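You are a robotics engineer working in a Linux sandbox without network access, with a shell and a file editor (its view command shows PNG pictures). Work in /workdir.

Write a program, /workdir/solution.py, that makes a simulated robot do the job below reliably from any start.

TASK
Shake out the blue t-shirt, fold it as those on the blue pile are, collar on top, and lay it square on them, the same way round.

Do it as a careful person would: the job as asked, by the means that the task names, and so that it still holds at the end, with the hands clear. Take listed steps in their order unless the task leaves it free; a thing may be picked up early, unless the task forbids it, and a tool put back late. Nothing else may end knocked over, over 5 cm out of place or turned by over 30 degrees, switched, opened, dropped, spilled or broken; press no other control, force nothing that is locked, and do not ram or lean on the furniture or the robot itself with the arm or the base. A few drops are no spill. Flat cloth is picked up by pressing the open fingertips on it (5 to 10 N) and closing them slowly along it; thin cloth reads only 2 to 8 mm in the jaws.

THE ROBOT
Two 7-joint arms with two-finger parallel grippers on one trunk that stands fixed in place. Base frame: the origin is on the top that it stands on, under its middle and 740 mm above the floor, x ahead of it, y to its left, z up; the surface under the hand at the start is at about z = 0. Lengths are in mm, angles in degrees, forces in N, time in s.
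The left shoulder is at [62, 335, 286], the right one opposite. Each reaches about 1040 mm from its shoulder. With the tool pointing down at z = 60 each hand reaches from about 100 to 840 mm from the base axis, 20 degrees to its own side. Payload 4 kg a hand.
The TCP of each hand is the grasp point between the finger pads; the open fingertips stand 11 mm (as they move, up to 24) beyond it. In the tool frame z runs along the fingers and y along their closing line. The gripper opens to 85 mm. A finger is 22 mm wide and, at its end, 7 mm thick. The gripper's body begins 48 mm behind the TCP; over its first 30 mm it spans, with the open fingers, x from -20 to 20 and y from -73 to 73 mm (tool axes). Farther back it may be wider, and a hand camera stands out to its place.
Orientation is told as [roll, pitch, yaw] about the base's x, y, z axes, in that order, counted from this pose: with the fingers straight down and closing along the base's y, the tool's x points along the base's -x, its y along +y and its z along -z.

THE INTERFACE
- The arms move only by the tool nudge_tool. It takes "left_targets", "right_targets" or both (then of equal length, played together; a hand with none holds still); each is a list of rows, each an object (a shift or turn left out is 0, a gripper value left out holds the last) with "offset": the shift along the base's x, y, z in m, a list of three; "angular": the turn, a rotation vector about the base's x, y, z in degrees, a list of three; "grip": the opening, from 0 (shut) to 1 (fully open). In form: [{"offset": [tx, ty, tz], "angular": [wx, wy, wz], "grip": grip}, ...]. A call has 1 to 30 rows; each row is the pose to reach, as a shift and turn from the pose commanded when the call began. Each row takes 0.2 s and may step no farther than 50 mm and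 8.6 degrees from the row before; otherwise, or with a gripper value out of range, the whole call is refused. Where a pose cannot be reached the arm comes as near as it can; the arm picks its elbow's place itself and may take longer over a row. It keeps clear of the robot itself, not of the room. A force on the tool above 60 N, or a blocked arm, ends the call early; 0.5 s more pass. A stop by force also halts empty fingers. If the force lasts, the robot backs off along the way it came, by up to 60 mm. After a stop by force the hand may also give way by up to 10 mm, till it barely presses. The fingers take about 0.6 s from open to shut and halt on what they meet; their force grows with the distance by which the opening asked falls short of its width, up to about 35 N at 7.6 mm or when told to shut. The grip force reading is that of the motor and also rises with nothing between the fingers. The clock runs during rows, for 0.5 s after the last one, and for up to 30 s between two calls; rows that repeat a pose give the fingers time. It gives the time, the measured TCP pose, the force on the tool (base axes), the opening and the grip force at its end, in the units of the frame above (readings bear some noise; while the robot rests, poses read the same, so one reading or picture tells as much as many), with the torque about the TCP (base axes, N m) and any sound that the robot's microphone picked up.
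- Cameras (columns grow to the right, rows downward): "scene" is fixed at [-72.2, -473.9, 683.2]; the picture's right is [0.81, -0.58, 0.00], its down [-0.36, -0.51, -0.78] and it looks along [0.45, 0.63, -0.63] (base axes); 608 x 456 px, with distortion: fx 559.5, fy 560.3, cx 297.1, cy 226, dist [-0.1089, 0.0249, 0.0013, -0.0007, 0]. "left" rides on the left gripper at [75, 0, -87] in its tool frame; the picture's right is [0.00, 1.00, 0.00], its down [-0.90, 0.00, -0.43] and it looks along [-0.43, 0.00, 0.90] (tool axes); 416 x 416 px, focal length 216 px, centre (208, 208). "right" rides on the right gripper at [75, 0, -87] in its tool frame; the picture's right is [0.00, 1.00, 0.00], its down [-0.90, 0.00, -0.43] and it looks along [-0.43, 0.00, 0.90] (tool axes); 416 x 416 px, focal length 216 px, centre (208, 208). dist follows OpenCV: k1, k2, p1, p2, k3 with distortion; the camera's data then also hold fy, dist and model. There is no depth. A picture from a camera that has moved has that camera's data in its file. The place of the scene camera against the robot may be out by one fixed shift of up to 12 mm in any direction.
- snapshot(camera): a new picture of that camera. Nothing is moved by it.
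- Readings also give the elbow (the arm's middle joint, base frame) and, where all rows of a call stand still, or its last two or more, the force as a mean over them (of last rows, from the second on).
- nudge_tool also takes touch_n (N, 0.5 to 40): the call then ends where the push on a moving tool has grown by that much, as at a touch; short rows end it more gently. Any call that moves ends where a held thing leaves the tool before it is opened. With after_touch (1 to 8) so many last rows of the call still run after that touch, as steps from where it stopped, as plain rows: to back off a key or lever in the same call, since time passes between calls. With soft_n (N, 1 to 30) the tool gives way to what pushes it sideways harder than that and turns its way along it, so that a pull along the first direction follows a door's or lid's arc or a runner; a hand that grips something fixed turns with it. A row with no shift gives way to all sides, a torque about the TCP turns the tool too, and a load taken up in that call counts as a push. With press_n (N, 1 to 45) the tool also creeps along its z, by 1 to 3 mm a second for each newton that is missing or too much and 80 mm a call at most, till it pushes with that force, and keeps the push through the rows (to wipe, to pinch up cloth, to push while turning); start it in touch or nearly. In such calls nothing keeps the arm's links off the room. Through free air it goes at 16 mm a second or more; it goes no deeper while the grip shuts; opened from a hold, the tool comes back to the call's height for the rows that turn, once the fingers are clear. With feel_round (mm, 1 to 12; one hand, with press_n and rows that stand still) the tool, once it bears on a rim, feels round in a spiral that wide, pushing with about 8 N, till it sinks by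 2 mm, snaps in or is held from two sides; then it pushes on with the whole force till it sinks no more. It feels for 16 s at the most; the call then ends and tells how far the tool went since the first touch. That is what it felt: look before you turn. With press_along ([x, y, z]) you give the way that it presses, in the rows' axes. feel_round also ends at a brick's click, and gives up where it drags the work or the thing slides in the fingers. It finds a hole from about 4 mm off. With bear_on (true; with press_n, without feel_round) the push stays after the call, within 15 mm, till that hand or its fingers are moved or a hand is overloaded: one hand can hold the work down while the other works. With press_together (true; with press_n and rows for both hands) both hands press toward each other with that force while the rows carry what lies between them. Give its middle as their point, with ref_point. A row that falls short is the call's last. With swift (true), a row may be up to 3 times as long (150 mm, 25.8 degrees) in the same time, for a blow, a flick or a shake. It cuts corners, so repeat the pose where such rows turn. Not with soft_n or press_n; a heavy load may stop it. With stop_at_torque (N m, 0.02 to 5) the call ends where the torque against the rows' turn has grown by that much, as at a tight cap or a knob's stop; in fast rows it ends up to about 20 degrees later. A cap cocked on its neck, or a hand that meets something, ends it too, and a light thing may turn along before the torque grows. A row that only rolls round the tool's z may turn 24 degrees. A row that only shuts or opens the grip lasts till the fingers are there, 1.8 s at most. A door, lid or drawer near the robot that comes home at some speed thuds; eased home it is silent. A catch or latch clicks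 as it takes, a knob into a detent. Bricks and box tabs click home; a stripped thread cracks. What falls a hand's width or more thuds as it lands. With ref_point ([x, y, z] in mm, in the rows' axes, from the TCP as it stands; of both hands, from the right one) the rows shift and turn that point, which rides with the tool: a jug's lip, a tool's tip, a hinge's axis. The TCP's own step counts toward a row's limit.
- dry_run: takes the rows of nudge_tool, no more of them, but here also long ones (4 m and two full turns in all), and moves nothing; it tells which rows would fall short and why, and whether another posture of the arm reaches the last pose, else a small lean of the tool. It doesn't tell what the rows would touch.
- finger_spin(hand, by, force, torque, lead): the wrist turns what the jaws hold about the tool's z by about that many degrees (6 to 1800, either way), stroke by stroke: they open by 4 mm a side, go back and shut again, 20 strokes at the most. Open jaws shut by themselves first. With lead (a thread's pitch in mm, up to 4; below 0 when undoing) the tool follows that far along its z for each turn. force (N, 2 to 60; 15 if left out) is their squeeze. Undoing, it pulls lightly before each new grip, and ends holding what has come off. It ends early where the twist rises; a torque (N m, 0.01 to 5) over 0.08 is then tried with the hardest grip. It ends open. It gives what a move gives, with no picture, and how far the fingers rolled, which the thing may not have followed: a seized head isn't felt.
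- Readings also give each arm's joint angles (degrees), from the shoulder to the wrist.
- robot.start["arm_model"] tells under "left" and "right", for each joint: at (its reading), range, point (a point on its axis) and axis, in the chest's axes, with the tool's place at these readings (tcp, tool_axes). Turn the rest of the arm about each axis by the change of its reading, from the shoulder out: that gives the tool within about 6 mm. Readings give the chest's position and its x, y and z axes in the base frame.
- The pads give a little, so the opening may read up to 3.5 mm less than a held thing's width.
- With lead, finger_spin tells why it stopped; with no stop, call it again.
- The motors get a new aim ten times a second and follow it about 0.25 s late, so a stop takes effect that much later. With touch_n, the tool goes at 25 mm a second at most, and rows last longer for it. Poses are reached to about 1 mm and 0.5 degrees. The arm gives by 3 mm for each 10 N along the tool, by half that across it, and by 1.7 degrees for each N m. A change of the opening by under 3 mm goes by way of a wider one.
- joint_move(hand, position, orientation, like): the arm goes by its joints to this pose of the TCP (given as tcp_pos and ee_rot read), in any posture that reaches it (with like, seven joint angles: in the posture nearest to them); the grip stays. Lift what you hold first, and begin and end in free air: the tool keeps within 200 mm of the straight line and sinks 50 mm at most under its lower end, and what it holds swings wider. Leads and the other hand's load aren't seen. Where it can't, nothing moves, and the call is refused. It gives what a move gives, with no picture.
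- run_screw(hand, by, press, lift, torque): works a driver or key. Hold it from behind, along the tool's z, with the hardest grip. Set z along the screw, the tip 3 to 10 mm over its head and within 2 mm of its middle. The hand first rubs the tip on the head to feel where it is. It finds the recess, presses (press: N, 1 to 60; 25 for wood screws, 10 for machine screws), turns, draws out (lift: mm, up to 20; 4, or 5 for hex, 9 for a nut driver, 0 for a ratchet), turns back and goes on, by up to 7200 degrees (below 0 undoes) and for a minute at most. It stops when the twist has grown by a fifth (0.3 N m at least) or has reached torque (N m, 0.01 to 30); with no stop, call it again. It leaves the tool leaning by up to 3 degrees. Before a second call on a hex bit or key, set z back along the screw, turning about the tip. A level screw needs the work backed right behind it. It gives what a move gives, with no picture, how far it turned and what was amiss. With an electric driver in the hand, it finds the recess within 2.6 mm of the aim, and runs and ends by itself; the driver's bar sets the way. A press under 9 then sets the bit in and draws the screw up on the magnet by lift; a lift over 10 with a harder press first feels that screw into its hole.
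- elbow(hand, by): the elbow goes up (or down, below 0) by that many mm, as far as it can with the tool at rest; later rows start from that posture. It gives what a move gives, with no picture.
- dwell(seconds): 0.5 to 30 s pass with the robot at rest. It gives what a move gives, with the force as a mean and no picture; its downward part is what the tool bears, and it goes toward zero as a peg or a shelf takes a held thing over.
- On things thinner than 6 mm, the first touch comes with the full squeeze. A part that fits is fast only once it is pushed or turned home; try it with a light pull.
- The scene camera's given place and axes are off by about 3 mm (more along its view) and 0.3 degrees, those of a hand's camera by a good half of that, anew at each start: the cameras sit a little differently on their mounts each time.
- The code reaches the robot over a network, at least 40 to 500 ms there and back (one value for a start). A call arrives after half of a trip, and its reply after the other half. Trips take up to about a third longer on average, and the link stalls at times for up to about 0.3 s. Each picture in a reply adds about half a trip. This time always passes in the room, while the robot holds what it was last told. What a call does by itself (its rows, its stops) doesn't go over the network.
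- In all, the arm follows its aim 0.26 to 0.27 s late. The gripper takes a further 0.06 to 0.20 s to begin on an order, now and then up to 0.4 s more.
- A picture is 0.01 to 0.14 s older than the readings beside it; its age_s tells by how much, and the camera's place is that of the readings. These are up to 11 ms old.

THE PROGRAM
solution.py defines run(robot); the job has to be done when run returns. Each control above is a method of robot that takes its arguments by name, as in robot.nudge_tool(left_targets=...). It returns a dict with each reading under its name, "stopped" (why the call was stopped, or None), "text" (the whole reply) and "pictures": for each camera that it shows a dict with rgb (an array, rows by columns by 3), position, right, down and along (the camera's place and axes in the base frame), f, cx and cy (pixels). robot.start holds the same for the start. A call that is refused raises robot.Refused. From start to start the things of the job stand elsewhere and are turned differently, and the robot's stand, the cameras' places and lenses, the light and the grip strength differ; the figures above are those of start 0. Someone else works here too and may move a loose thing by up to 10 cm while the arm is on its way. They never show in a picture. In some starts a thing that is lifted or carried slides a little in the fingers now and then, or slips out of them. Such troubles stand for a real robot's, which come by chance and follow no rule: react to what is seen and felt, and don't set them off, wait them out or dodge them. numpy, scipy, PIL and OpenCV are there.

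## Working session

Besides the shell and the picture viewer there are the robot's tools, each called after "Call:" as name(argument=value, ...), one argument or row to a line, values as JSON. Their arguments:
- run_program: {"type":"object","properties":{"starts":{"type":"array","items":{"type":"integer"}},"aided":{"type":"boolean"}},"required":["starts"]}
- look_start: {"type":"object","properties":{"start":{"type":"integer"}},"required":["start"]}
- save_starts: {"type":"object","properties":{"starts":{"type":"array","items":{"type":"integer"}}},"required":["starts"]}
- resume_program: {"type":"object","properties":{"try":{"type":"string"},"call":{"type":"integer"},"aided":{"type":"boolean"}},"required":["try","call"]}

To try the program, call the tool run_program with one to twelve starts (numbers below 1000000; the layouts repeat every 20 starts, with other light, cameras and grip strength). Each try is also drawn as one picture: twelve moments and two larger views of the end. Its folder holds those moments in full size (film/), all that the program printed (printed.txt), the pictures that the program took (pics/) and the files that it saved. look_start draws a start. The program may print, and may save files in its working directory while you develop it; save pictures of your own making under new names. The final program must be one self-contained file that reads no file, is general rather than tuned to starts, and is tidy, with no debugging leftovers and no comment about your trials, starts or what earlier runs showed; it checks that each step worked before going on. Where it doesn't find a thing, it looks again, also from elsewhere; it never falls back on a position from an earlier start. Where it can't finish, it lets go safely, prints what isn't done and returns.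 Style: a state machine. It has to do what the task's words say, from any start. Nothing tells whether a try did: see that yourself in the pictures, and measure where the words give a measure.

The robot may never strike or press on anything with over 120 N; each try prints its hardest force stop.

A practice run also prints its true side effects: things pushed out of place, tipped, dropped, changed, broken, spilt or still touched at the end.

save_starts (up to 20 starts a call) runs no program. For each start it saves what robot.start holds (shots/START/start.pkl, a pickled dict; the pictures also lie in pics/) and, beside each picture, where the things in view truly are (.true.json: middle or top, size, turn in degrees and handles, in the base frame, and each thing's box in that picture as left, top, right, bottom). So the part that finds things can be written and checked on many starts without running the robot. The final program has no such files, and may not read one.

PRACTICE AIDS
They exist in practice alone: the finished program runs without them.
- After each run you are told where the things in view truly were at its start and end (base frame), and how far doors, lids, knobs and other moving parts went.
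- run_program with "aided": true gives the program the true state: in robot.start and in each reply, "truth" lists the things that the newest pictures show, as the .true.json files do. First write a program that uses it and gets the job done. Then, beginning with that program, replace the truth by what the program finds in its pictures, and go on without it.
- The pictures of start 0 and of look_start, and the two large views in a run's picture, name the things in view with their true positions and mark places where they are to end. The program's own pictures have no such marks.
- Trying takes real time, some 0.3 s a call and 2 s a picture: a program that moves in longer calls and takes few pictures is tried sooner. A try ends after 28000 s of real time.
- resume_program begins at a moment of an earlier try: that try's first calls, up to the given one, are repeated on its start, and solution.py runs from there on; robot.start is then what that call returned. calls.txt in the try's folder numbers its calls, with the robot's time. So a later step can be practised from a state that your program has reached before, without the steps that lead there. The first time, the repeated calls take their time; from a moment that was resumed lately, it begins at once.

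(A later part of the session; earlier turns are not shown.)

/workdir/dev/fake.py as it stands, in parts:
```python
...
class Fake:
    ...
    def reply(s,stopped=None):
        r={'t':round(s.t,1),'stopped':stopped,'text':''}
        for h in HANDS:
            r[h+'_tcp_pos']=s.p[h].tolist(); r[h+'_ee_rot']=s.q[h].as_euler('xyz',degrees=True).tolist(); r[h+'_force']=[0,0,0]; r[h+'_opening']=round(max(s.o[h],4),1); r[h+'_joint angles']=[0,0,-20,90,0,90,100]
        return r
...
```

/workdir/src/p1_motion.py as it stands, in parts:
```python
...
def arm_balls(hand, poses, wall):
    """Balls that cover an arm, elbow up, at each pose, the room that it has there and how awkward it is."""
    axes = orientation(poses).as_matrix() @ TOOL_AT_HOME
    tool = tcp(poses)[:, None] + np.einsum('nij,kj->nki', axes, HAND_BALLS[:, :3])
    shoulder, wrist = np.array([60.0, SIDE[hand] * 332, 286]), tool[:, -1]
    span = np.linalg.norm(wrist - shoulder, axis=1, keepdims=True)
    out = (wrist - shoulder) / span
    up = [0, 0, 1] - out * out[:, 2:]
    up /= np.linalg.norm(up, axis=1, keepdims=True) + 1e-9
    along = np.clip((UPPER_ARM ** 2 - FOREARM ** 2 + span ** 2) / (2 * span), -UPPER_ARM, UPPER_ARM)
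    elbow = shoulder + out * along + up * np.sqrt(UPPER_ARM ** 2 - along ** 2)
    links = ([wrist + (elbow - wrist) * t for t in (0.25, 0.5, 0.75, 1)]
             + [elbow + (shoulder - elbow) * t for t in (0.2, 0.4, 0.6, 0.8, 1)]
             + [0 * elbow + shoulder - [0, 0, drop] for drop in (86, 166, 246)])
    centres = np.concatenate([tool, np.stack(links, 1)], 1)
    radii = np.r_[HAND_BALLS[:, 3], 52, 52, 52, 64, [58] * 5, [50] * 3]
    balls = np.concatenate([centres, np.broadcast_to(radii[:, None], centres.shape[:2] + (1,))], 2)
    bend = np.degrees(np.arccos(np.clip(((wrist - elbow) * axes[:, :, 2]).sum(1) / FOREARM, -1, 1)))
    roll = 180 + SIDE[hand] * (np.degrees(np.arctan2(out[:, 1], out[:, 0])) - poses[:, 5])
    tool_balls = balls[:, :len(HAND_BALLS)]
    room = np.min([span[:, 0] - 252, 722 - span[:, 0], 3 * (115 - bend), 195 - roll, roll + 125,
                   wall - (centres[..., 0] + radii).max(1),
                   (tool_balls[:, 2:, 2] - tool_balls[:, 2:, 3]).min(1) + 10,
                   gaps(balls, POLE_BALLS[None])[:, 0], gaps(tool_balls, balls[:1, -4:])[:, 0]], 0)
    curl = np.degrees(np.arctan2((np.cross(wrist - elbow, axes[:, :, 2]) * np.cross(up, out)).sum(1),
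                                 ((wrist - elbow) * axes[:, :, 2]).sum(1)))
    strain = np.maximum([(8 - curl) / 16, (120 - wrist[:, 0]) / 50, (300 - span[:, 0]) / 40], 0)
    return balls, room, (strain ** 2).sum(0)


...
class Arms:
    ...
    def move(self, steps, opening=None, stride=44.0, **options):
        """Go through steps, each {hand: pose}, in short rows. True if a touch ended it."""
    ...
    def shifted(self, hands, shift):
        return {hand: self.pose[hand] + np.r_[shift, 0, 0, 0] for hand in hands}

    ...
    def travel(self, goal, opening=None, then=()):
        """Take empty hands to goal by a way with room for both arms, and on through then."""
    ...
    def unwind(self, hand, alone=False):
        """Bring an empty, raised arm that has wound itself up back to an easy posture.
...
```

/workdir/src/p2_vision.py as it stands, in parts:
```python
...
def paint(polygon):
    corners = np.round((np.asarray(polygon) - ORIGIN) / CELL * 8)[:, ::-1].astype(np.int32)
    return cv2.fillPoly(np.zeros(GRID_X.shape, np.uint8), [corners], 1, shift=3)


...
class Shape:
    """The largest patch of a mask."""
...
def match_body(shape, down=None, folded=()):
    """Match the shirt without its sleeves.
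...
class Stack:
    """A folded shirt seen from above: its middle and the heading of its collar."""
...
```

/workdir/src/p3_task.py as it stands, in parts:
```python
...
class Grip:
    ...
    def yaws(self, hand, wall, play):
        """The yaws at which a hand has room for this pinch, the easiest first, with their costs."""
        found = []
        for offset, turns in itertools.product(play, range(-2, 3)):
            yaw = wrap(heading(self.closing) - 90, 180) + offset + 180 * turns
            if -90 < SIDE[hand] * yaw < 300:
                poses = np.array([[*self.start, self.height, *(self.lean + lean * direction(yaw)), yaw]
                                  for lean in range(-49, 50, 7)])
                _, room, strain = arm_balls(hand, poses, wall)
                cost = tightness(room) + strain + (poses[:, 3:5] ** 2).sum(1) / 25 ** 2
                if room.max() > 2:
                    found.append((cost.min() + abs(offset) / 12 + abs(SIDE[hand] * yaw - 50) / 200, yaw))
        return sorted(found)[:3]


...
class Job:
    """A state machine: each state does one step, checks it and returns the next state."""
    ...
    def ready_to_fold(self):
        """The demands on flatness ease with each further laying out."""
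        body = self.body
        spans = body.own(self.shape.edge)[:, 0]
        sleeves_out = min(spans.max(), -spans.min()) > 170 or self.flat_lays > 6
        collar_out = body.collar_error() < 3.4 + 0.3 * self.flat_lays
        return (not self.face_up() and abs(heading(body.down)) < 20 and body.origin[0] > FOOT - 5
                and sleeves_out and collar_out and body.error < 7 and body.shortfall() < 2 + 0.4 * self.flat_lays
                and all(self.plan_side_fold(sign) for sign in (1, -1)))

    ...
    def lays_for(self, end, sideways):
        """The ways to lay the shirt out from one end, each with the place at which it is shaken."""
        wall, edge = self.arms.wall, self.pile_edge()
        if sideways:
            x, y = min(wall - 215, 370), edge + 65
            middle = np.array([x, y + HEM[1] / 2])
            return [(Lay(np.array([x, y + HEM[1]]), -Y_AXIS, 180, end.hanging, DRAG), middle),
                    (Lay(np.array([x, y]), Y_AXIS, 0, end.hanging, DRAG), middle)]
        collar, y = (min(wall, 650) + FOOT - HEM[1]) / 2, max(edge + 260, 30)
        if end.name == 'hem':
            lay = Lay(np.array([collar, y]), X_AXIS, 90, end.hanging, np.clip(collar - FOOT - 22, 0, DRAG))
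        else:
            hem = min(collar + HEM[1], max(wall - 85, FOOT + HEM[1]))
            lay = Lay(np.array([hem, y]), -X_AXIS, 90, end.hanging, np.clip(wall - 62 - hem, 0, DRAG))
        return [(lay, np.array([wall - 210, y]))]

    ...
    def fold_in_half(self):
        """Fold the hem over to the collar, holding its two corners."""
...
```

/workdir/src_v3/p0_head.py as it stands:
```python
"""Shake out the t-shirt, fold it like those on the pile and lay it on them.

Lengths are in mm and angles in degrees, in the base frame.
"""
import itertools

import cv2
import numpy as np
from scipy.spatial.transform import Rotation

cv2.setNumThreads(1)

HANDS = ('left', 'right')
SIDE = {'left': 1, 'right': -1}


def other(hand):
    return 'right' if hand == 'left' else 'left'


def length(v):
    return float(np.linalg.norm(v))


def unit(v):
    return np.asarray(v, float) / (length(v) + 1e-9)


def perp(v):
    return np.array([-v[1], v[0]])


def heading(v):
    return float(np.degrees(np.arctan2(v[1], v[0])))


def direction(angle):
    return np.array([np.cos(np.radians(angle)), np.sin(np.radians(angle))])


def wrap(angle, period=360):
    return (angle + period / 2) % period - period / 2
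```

```bash
cd /workdir && sed -i 's/FOOT = 72.0             # how far the robot.s foot stands out toward the wall/FOOT = 50.0             # how far the robot'"'"'s foot stands out toward the wall/; s/np.clip(collar - FOOT - 22, 0, DRAG)/np.clip(collar - FOOT - 40, 0, DRAG)/; s/max(wall - 85, FOOT + HEM\[1\])/max(wall - 85, FOOT + HEM[1] + 22)/; s/body.origin\[0\] > FOOT - 5/body.origin[0] > FOOT + 10/' src/p3_task.py && sed -i 's/roll + 125,/roll + ROLL[0],/' src/p1_motion.py && sed -i 's/if -90 < SIDE\[hand\] \* yaw < 300:/if ROLL[1] < SIDE[hand] * yaw < ROLL[2]:/' src/p3_task.py && cat > dev/t4.py <<'E'

import time
ROLL=[125,-90,300]
class Stop(Exception): pass
def run(robot):
    J=Job(robot); A=J.arms; A.wall=525; J.pile=Stack(np.array([305,-265.]),1.)
    def say(t): print(t,*(f"{A.pose[h].round().astype(int).tolist()} q{np.round(A.reply[h+'_joint angles']).astype(int).tolist()}" for h in HANDS),A.reply['t'],flush=True)
    def over(hold):
        if not hold: print('NONE'); raise Stop
        print('cost',hold.cost,{h:p.round().tolist() for h,p in hold.down.items()})
        above,near=({h:p+[0,0,up,0,0,0] for h,p in hold.down.items()} for up in (110,8))
        A.travel(above,38,[near]); say('down')
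        for i in (0,2,4):
            A.move([{h:np.r_[p[:2],max(p[2],85),p[3:]] for h,p in s.items()} for s in hold.onward[i:i+2]],stride=25); say('  on')
        raise Stop
    J.turn_over=over
    for roll,x,y,a in (([125,-90,300],490,95,0),([185,200,330],490,95,0),([185,200,330],502,95,4),([125,-90,300],502,30,-4),([185,200,330],502,30,-4)):
        ROLL[:]=roll; print(roll,x,y,a)
        d=direction(a); o=np.array([x,y])-400*d; ax=np.array([perp(d),d])
        J.shape=Shape(paint(o+np.array([[0,12],[51,0],[90,20],[90,402],[-90,402],[-90,20],[-51,0]])@ax)); J.body=match_body(J.shape,d,[1,-1])
        try: J.fold_in_half()
        except Stop: pass
        except Mishap as e: print('MISHAP',e); say('  at')
        try:
            A.move([A.shifted(HANDS,[0,0,90])])
            A.travel({h:np.array([295.0,SIDE[h]*175,455,0,0,0]) for h in HANDS}); say('look')
        except Mishap as e: print('MISHAP',e); say('  at')
        for h in HANDS: A.unwind(h)
        A.travel({h:np.array([295.0,SIDE[h]*175,455,0,0,0]) for h in HANDS}); say('look')
E
cat src/p0_head.py src/p1_motion.py src/p2_vision.py src/p3_task.py dev/t4.py > solution.py
```

```text
(no output)
```

Call:
run_program(
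  starts=[47],
  aided=true,
)

```text
start 47: the program crashed; ended at 91 s after 35 calls; force stops 0; side effects: none; picture: runs/012_start47/film.png
truly, at the start (base frame, mm): blue t-shirt middle [125.0, 134.0, 22.0]; folded blue t-shirt middle [305.0, -265.0, 31.0], turned -89.0 degrees; folded blue t-shirt middle [315.0, -261.0, 10.0], turned -91.0 degrees
truly, at the end (base frame, mm): blue t-shirt middle [125.0, 134.0, 22.0]; folded blue t-shirt middle [305.0, -265.0, 31.0], turned -89.0 degrees; folded blue t-shirt middle [315.0, -261.0, 10.0], turned -91.0 degrees
[296, 176, 456, 0, 0, 0] q[71, -5, 34, 79, 3, 105, 143] [295, -175, 454, 0, 0, 0] q[72, -5, 34, 79, 3, 105, 143] 54.7
look [295, 175, 455, 0, 0, 0] q[22, -3, -10, 78, 0, 105, 148] [293, -173, 455, 0, 0, 0] q[21, -3, -12, 78, -1, 105, 147] 65.0
[185, 200, 330] 502 95 4
NONE
MISHAP the left hand fell short by 26 mm
  at [295, 175, 520, 0, 0, 0] q[23, 1, -11, 62, 0, 118, 147] [294, -174, 520, 0, 0, 0] q[22, 0, -12, 62, 0, 117, 146] 66.5
look [295, 176, 456, 0, 0, 0] q[22, -3, -10, 77, -1, 105, 148] [294, -177, 454, 0, 0, 0] q[20, -3, -11, 78, -1, 105, 148] 67.5
[125, -90, 300] 502 30 -4
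cost 76.34066077407819 {'left': [499.0, 115.0, 8.0, -29.0, 31.0, 143.0], 'right': [487.0, -54.0, 8.0, -27.0, -24.0, -151.0]}
down [498, 115, 16, -29, 31, 144] q[-33, 75, -66, 135, -35, -46, 86] [490, -54, 19, -26, -24, -150] q[4, 47, -31, 130, -18, -28, 29] 74.2
  on [419, 102, 133, -10, 20, 119] q[-31, 49, -84, 123, -114, -44, 153] [410, -33, 131, -10, -20, -126] q[40, 20, 10, 120, -38, 25, 55] 77.0
  on [225, 118, 138, 0, 10, 54] q[-10, 65, -116, 135, -119, -81, 175] [216, -21, 137, 20, -20, -61] q[30, 20, -8, 123, -36, 47, 109] 80.0
  on [154, 120, 85, 20, 0, 29] q[16, 106, -136, 131, -121, -117, 176] [149, -19, 86, 0, -10, -37] q[76, 16, 7, 135, -16, 20, 88] 82.2
MISHAP the left hand fell short by 289 mm
  at [166, 126, 200, 18, 0, 27] q[16, 89, -144, 121, -135, -117, 175] [167, -37, 211, 0, -9, -32] q[79, -1, 13, 123, -5, 50, 85] 84.2
Traceback (most recent call last):
  File "solution.py", line 1290, in run
    A.travel({h:np.array([295.0,SIDE[h]*175,455,0,0,0]) for h in HANDS}); say('look')
    ~~~~~~~~^^^^^^^^^^^^^^^^^^^^^^^^^^^^^^^^^^^^^^^^^^^^^^^^^^^^^^^^^^^^
  File "solution.py", line 256, in travel
    self.move([step for step in ways[int(np.argmax(rooms))] if step] + list(then), opening)
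    ~~~~~~~~~^^^^^^^^^^^^^^^^^^^^^^^^^^^^^^^^^^^^^^^^^^^^^^^^^^^^^^^^^^^^^^^^^^^^^^^^^^^^^^
  File "solution.py", line 222, in move
    if self.play(rows[:count], None if opening is None else [opening] * count, **options):
       ~~~~~~~~~^^^^^^^^^^^^^^^^^^^^^^^^^^^^^^^^^^^^^^^^^^^^^^^^^^^^^^^^^^^^^^^^^^^^^^^^^
  File "solution.py", line 205, in play
    raise Mishap(f'the {hand} hand fell short by {miss:.0f} mm')
<run_path>.Mishap: the left hand fell short by 287 mm
```

```bash
cd /workdir && cat runs/012_start47/printed.txt
```

```text
[125, -90, 300] 490 95 0
cost 56.89034867751133 {'left': [484.0, 178.0, 8.0, -24.0, 35.0, 135.0], 'right': [484.0, 14.0, 8.0, -24.0, -35.0, -135.0]}
down [486, 177, 16, -24, 36, 135] q[-47, 70, -60, 133, -34, -22, 101] [482, 14, 17, -24, -35, -135] q[-5, 60, -47, 127, -19, -34, 54] 5.7
  on [399, 167, 132, -10, 20, 116] q[-44, 40, -80, 129, -127, -33, 174] [400, 26, 132, -10, -20, -116] q[58, 24, 24, 116, -42, 28, 61] 8.8
  on [205, 164, 140, 10, 10, 64] q[-21, 72, -120, 135, -128, -82, 175] [208, 26, 139, 0, -30, -64] q[48, 11, -5, 138, -70, 18, 129] 11.4
  on [137, 166, 86, 30, 0, 45] q[-2, 104, -125, 132, -127, -103, 175] [137, 29, 85, 10, -20, -45] q[57, 21, -5, 134, -56, 20, 126] 13.2
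MISHAP the left hand fell short by 235 mm
  at [180, 168, 250, 22, 0, 33] q[7, 85, -148, 115, -144, -118, 175] [190, -40, 268, 7, -14, -30] q[61, -3, 10, 115, -15, 62, 104] 15.6
look [293, 176, 454, 0, 0, 0] q[39, -3, 6, 78, 0, 105, 146] [293, -175, 455, 0, 0, 0] q[55, -4, 19, 79, 1, 105, 145] 28.0
[185, 200, 330] 490 95 0
cost 31.3757857083766 {'left': [484.0, 178.0, 8.0, -19.0, 30.0, 315.0], 'right': [484.0, 14.0, 8.0, -14.0, -25.0, -315.0]}
down [484, 178, 16, -19, 31, 315] q[12, 44, 20, 131, -106, 46, -31] [484, 14, 16, -14, -25, -315] q[48, 44, 25, 117, -101, 30, -73] 39.2
  on [400, 166, 133, 0, 10, 296] q[51, 22, 44, 118, -34, 49, -102] [400, 28, 131, 0, -10, -296] q[69, 34, 42, 100, -38, 54, -126] 41.4
  on [207, 163, 139, 0, 0, 244] q[76, 1, 28, 137, -1, 42, -111] [206, 27, 140, 0, -10, -244] q[89, 17, 31, 120, -22, 39, -107] 43.8
  on [136, 166, 85, 20, -10, 225] q[66, 22, 21, 133, -19, 49, -74] [136, 27, 85, 10, -10, -225] q[75, 23, 12, 126, -36, 32, -79] 45.6
look [296, 176, 456, 0, 0, 0] q[71, -5, 34, 79, 3, 105, 143] [295, -175, 454, 0, 0, 0] q[72, -5, 34, 79, 3, 105, 143] 54.7
look [295, 175, 455, 0, 0, 0] q[22, -3, -10, 78, 0, 105, 148] [293, -173, 455, 0, 0, 0] q[21, -3, -12, 78, -1, 105, 147] 65.0
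[185, 200, 330] 502 95 4
NONE
MISHAP the left hand fell short by 26 mm
  at [295, 175, 520, 0, 0, 0] q[23, 1, -11, 62, 0, 118, 147] [294, -174, 520, 0, 0, 0] q[22, 0, -12, 62, 0, 117, 146] 66.5
look [295, 176, 456, 0, 0, 0] q[22, -3, -10, 77, -1, 105, 148] [294, -177, 454, 0, 0, 0] q[20, -3, -11, 78, -1, 105, 148] 67.5
[125, -90, 300] 502 30 -4
cost 76.34066077407819 {'left': [499.0, 115.0, 8.0, -29.0, 31.0, 143.0], 'right': [487.0, -54.0, 8.0, -27.0, -24.0, -151.0]}
down [498, 115, 16, -29, 31, 144] q[-33, 75, -66, 135, -35, -46, 86] [490, -54, 19, -26, -24, -150] q[4, 47, -31, 130, -18, -28, 29] 74.2
  on [419, 102, 133, -10, 20, 119] q[-31, 49, -84, 123, -114, -44, 153] [410, -33, 131, -10, -20, -126] q[40, 20, 10, 120, -38, 25, 55] 77.0
  on [225, 118, 138, 0, 10, 54] q[-10, 65, -116, 135, -119, -81, 175] [216, -21, 137, 20, -20, -61] q[30, 20, -8, 123, -36, 47, 109] 80.0
  on [154, 120, 85, 20, 0, 29] q[16, 106, -136, 131, -121, -117, 176] [149, -19, 86, 0, -10, -37] q[76, 16, 7, 135, -16, 20, 88] 82.2
MISHAP the left hand fell short by 289 mm
  at [166, 126, 200, 18, 0, 27] q[16, 89, -144, 121, -135, -117, 175] [167, -37, 211, 0, -9, -32] q[79, -1, 13, 123, -5, 50, 85] 84.2
Traceback (most recent call last):
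  File "solution.py", line 1290, in run
    A.travel({h:np.array([295.0,SIDE[h]*175,455,0,0,0]) for h in HANDS}); say('look')
    ~~~~~~~~^^^^^^^^^^^^^^^^^^^^^^^^^^^^^^^^^^^^^^^^^^^^^^^^^^^^^^^^^^^^
  File "solution.py", line 256, in travel
    self.move([step for step in ways[int(np.argmax(rooms))] if step] + list(then), opening)
    ~~~~~~~~~^^^^^^^^^^^^^^^^^^^^^^^^^^^^^^^^^^^^^^^^^^^^^^^^^^^^^^^^^^^^^^^^^^^^^^^^^^^^^^
  File "solution.py", line 222, in move
    if self.play(rows[:count], None if opening is None else [opening] * count, **options):
       ~~~~~~~~~^^^^^^^^^^^^^^^^^^^^^^^^^^^^^^^^^^^^^^^^^^^^^^^^^^^^^^^^^^^^^^^^^^^^^^^^^
  File "solution.py", line 205, in play
    raise Mishap(f'the {hand} hand fell short by {miss:.0f} mm')
<run_path>.Mishap: the left hand fell short by 287 mm
```

```bash
cd /workdir && cat mk.sh && wc -l src/*.py && cat src/p0_head.py src/p1_motion.py
```

```text
#!/bin/bash
cd /workdir
if [ -z "$1" ]; then cat src/p0_head.py src/p1_motion.py src/p2_vision.py src/p3_task.py > solution.py
else cat src/p0_head.py src/p1_motion.py src/p2_vision.py src/p3_task.py dev/show.py dev/$1.py dev/hook.py > solution.py; fi
python -m py_compile solution.py; date
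   44 src/p0_head.py
  247 src/p1_motion.py
  290 src/p2_vision.py
  680 src/p3_task.py
 1261 total
"""Shake out the t-shirt, fold it like those on the pile and lay it on them.

Lengths are in mm and angles in degrees, in the base frame.
"""
import itertools

import cv2
import numpy as np
from scipy.spatial.transform import Rotation

cv2.setNumThreads(1)

HANDS = ('left', 'right')
SIDE = {'left': 1, 'right': -1}


def other(hand):
    return 'right' if hand == 'left' else 'left'


def length(v):
    return float(np.linalg.norm(v))


def unit(v):
    return np.asarray(v, float) / (length(v) + 1e-9)


def perp(v):
    return np.array([-v[1], v[0]])


def heading(v):
    return float(np.degrees(np.arctan2(v[1], v[0])))


def direction(angle):
    return np.array([np.cos(np.radians(angle)), np.sin(np.radians(angle))])


def wrap(angle, period=360):
    return (angle + period / 2) % period - period / 2


# ---------------------------------------------------------------- moving
# A pose is [x, y, z of the fingertips, lean toward x, lean toward y, yaw].

TIP = 23.0
TOOL_AT_HOME = np.diag([-1.0, 1.0, -1.0])
UPPER_ARM, FOREARM = 421.0, 314.0

# Balls (x, y, z, radius) that cover a hand, in its tool frame, and the robot's middle pole.
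HAND_BALLS = np.array([
    [0, 18, 0, 16], [0, -18, 0, 16], [0, 34, -45, 28], [0, -34, -45, 28], [0, 28, -85, 36],
    [0, -28, -85, 36], [0, 0, -130, 44], [82, 0, -95, 26], [-48, 0, -135, 24], [52, 22, -185, 26],
    [52, -22, -185, 26], [0, 0, -180, 46], [0, 0, -240, 48], [0, 0, -310, 58]], float)
POLE_BALLS = np.array([[0, 0, z, 22] for z in range(120, 900, 40)]
                      + [[x, 0, 85, 32] for x in (-40, 0, 46)] + [[0, 0, 30, 46]], float)
LEANS = np.array([lean for lean in itertools.product(range(-50, 51, 10), repeat=2) if length(lean) < 52])


class Mishap(Exception):
    """A step did not go as planned."""


def orientation(pose):
    lean = np.stack([-pose[..., 4], pose[..., 3], 0 * pose[..., 3]], -1)
    return (Rotation.from_rotvec(lean, degrees=True)
            * Rotation.from_rotvec(pose[..., 5:] * [0, 0, 1], degrees=True))


def tcp(pose):
    return pose[..., :3] + orientation(pose).apply([0, 0, TIP])


def gaps(first, second):
    """The least gap between each set of balls in first and each set in second."""
    a, b = first.reshape(-1, 4).astype(np.float32), second.reshape(-1, 4).astype(np.float32)
    square = (a[:, :3] ** 2).sum(1)[:, None] + (b[:, :3] ** 2).sum(1) - 2 * a[:, :3] @ b[:, :3].T
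    gap = np.sqrt(np.maximum(square, 0)) - a[:, 3:] - b[:, 3]
    return gap.reshape(len(first), first.shape[1], -1).min(1).reshape(len(first), len(second), -1).min(2)


def arm_balls(hand, poses, wall):
    """Balls that cover an arm, elbow up, at each pose, the room that it has there and how awkward it is."""
    axes = orientation(poses).as_matrix() @ TOOL_AT_HOME
    tool = tcp(poses)[:, None] + np.einsum('nij,kj->nki', axes, HAND_BALLS[:, :3])
    shoulder, wrist = np.array([60.0, SIDE[hand] * 332, 286]), tool[:, -1]
    span = np.linalg.norm(wrist - shoulder, axis=1, keepdims=True)
    out = (wrist - shoulder) / span
    up = [0, 0, 1] - out * out[:, 2:]
    up /= np.linalg.norm(up, axis=1, keepdims=True) + 1e-9
    along = np.clip((UPPER_ARM ** 2 - FOREARM ** 2 + span ** 2) / (2 * span), -UPPER_ARM, UPPER_ARM)
    elbow = shoulder + out * along + up * np.sqrt(UPPER_ARM ** 2 - along ** 2)
    links = ([wrist + (elbow - wrist) * t for t in (0.25, 0.5, 0.75, 1)]
             + [elbow + (shoulder - elbow) * t for t in (0.2, 0.4, 0.6, 0.8, 1)]
             + [0 * elbow + shoulder - [0, 0, drop] for drop in (86, 166, 246)])
    centres = np.concatenate([tool, np.stack(links, 1)], 1)
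    radii = np.r_[HAND_BALLS[:, 3], 52, 52, 52, 64, [58] * 5, [50] * 3]
    balls = np.concatenate([centres, np.broadcast_to(radii[:, None], centres.shape[:2] + (1,))], 2)
    bend = np.degrees(np.arccos(np.clip(((wrist - elbow) * axes[:, :, 2]).sum(1) / FOREARM, -1, 1)))
    roll = 180 + SIDE[hand] * (np.degrees(np.arctan2(out[:, 1], out[:, 0])) - poses[:, 5])
    tool_balls = balls[:, :len(HAND_BALLS)]
    room = np.min([span[:, 0] - 252, 722 - span[:, 0], 3 * (115 - bend), 195 - roll, roll + ROLL[0],
                   wall - (centres[..., 0] + radii).max(1),
                   (tool_balls[:, 2:, 2] - tool_balls[:, 2:, 3]).min(1) + 10,
                   gaps(balls, POLE_BALLS[None])[:, 0], gaps(tool_balls, balls[:1, -4:])[:, 0]], 0)
    curl = np.degrees(np.arctan2((np.cross(wrist - elbow, axes[:, :, 2]) * np.cross(up, out)).sum(1),
                                 ((wrist - elbow) * axes[:, :, 2]).sum(1)))
    strain = np.maximum([(8 - curl) / 16, (120 - wrist[:, 0]) / 50, (300 - span[:, 0]) / 40], 0)
    return balls, room, (strain ** 2).sum(0)


def tightness(room):
    return np.maximum(22 - room, 0) / 10 + np.maximum(6 - room, 0)


class Route:
    """A list of poses for both hands, with its cost and the least room along it."""

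    def __init__(self, start, wall):
        self.last, self.wall = dict(start), wall
        self.steps, self.cost, self.room = [], 0.0, np.inf

    def add(self, spots, level=False):
        """Go on to spots, each hand leaning so as to have room.

        A spot is x, y, z, yaw and, if it has one, the lean that is wished for. With level,
        a hand departs from that lean only about the line along which its fingers close.
        """
        choices = []
        for hand in HANDS:
            poses, cost = self.last[hand][None], np.zeros(1)
            if hand in spots:
                x, y, z, yaw, *wish = spots[hand]
                wish = np.array(wish or (0, 0))
                leans = wish + np.outer(range(-49, 50, 7), direction(yaw)) if level else LEANS
                poses = np.c_[np.tile([x, y, z], (len(leans), 1)), leans, np.full(len(leans), yaw)]
                change = 0 if level else ((leans - self.last[hand][3:5]) ** 2).sum(1)
                cost = (((leans - wish) ** 2).sum(1) + change) / 25 ** 2
            balls, room, strain = arm_balls(hand, poses, self.wall)
            if hand in spots:
                cost = cost + tightness(room) + strain
            else:
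                room = np.full(1, np.inf)
            keep = np.argsort(cost)[:28]
            choices.append((poses[keep], balls[keep], room[keep], cost[keep]))
        left, right = choices
        between = gaps(left[1], right[1]) - 8
        total = left[3][:, None] + right[3] + tightness(between)
        i, j = np.unravel_index(np.argmin(total), total.shape)
        self.last = {'left': left[0][i], 'right': right[0][j]}
        self.steps.append({hand: self.last[hand] for hand in spots})
        self.cost += total[i, j]
        self.room = min(self.room, left[2][i], right[2][j], between[i, j])
        return self

    def extend(self, way):
        for spots in way:
            self.add(spots)
        return self


class Arms:
    """Moves both hands and keeps their poses."""

    def __init__(self, robot):
        self.robot = robot
        self.wall = np.inf
        self.pose = {hand: np.zeros(6) for hand in HANDS}
        self.read(robot.start)

    def read(self, reply):
        self.reply = reply
        for hand in HANDS:
            turn = Rotation.from_euler('xyz', reply[hand + '_ee_rot'], degrees=True)
            up = turn.apply([0, 0, 1])
            lean = unit(up[:2]) * np.degrees(np.arccos(np.clip(up[2], -1, 1)))
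            yaw = heading((orientation(np.r_[0, 0, 0, lean, 0]).inv() * turn).apply([1, 0, 0]))
            before = self.pose[hand][5]
            self.pose[hand] = np.r_[reply[hand + '_tcp_pos'] - TIP * up, lean, before + wrap(yaw - before)]

    def holds(self, hand):
        return 0.8 < self.reply[hand + '_opening'] < 24

    def play(self, rows, grips=None, may_stop=False, **options):
        """One call. rows is a list of {hand: pose}, grips a list of openings in mm."""
        targets = {}
        for hand in rows[0]:
            poses = np.array([row[hand] for row in rows])
            shifts = (tcp(poses) - tcp(self.pose[hand])) / 1000
            turns = (orientation(poses) * orientation(self.pose[hand]).inv()).as_rotvec(degrees=True)
            targets[hand + '_targets'] = [
                {'offset': shift.tolist(), 'angular': turn.tolist(),
                 **({} if grips is None else {'grip': min(1.0, float(grips[k]) / 85)})}
                for k, (shift, turn) in enumerate(zip(shifts, turns))]
        self.read(self.robot.nudge_tool(**targets, **options))
        stopped = self.reply['stopped']
        if stopped and not (may_stop and 'as much as was asked' in stopped):
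            raise Mishap(stopped)
        if not stopped and 'press_n' not in options:
            for hand, pose in rows[-1].items():
                miss = length(self.pose[hand][:3] - pose[:3])
                if miss > 20:
                    raise Mishap(f'the {hand} hand fell short by {miss:.0f} mm')
                if options.get('swift') and miss < 10:
                    self.pose[hand] = pose.copy()
        return bool(stopped)

    def move(self, steps, opening=None, stride=44.0, **options):
        """Go through steps, each {hand: pose}, in short rows. True if a touch ended it."""
        hands = [hand for hand in HANDS if any(hand in step for step in steps)]
        rows, now = [], {hand: self.pose[hand] for hand in hands}
        for step in steps:
            change = {hand: step.get(hand, now[hand]) - now[hand] for hand in hands}
            count = int(max(max(length(c[:3]) / stride, length(c[3:]) / 7.0) for c in change.values())) + 1
            rows += [{hand: now[hand] + change[hand] * (k + 1) / count for hand in hands} for k in range(count)]
            now = rows[-1]
        while rows:
            turned = [max(length((row[hand] - self.pose[hand])[3:]) for hand in hands) for row in rows[:30]]
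            count = next((k for k, angle in enumerate(turned) if angle > 160), len(turned))
            if self.play(rows[:count], None if opening is None else [opening] * count, **options):
                return True
            rows = rows[count:]
        return False

    def shifted(self, hands, shift):
        return {hand: self.pose[hand] + np.r_[shift, 0, 0, 0] for hand in hands}

    def room_along(self, steps):
        """The least room on the way through steps, beyond what is lacking at its two ends."""
        now, poses = dict(self.pose), {hand: [] for hand in HANDS}
        for step in steps:
            for hand in HANDS:
                poses[hand].append(np.linspace(now[hand], step.get(hand, now[hand]), 7))
            now.update(step)
        (left, left_room), (right, right_room) = (arm_balls(h, np.vstack(poses[h]), self.wall)[:2] for h in HANDS)
        rooms = np.array([left_room, right_room, [gaps(a[None], b[None])[0, 0] - 8 for a, b in zip(left, right)]])
        return (rooms - np.minimum(np.minimum(rooms[:, :1], rooms[:, -1:]) - 10, 0)).min()

    def travel(self, goal, opening=None, then=()):
        """Take empty hands to goal by a way with room for both arms, and on through then."""
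        ways = [[goal]]
        aside = {hand: parked(hand) for hand in goal}
        for hand in goal:
            rest = {h: pose for h, pose in goal.items() if h != hand}
            ways += [[{hand: goal[hand]}, rest], [{hand: aside[hand], **rest}, goal]]
            ways += [[{hand: np.r_[(self.pose[hand] + goal[hand])[:3] / 2 + [shift, 0, 60], 0, 0, goal[hand][5]]},
                      goal] for shift in (90, -90)]
        ways.append([aside, goal])
        rooms = []
        for way in ways:
            rooms.append(self.room_along(way))
            if rooms[-1] > 8:
                break
        self.move([step for step in ways[int(np.argmax(rooms))] if step] + list(then), opening)

    def unwind(self, hand, alone=False):
        """Bring an empty, raised arm that has wound itself up back to an easy posture.

        A wrist that has turned over is turned back where it is nearly straight, with the other hand parked.
        """
        joints = self.reply[hand + '_joint angles']
        if abs(joints[4]) > 80 or joints[5] < 0:
            if alone:
                return
            goal = {hand: np.array([335.0, -60 * SIDE[hand], 160, -16, 24 * SIDE[hand], 0]),
                    other(hand): parked(other(hand))}
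            like = [52, 17, 0, 125, 0, 10, 135]
        elif abs(joints[0]) > 65 or not -95 < joints[2] < 25 or joints[6] < 0:
            goal = {hand: np.array([240.0, 250 * SIDE[hand], 400, 0, 0, 0])}
            like = [0, 0, -25, 88, 0, 95, 140]
        else:
            return
        try:
            self.travel(goal)
        except Mishap:
            pass
        try:
            reply = self.robot.joint_move(hand=hand, position=tcp(goal[hand]).tolist(), like=like,
                                          orientation=orientation(goal[hand]).as_euler('xyz', degrees=True).tolist())
        except self.robot.Refused:
            return
        self.pose[hand][5] = 0
        self.read(reply)


def parked(hand):
    return np.array([390.0, SIDE[hand] * 490, 330, 0, 0, SIDE[hand] * 50])
```

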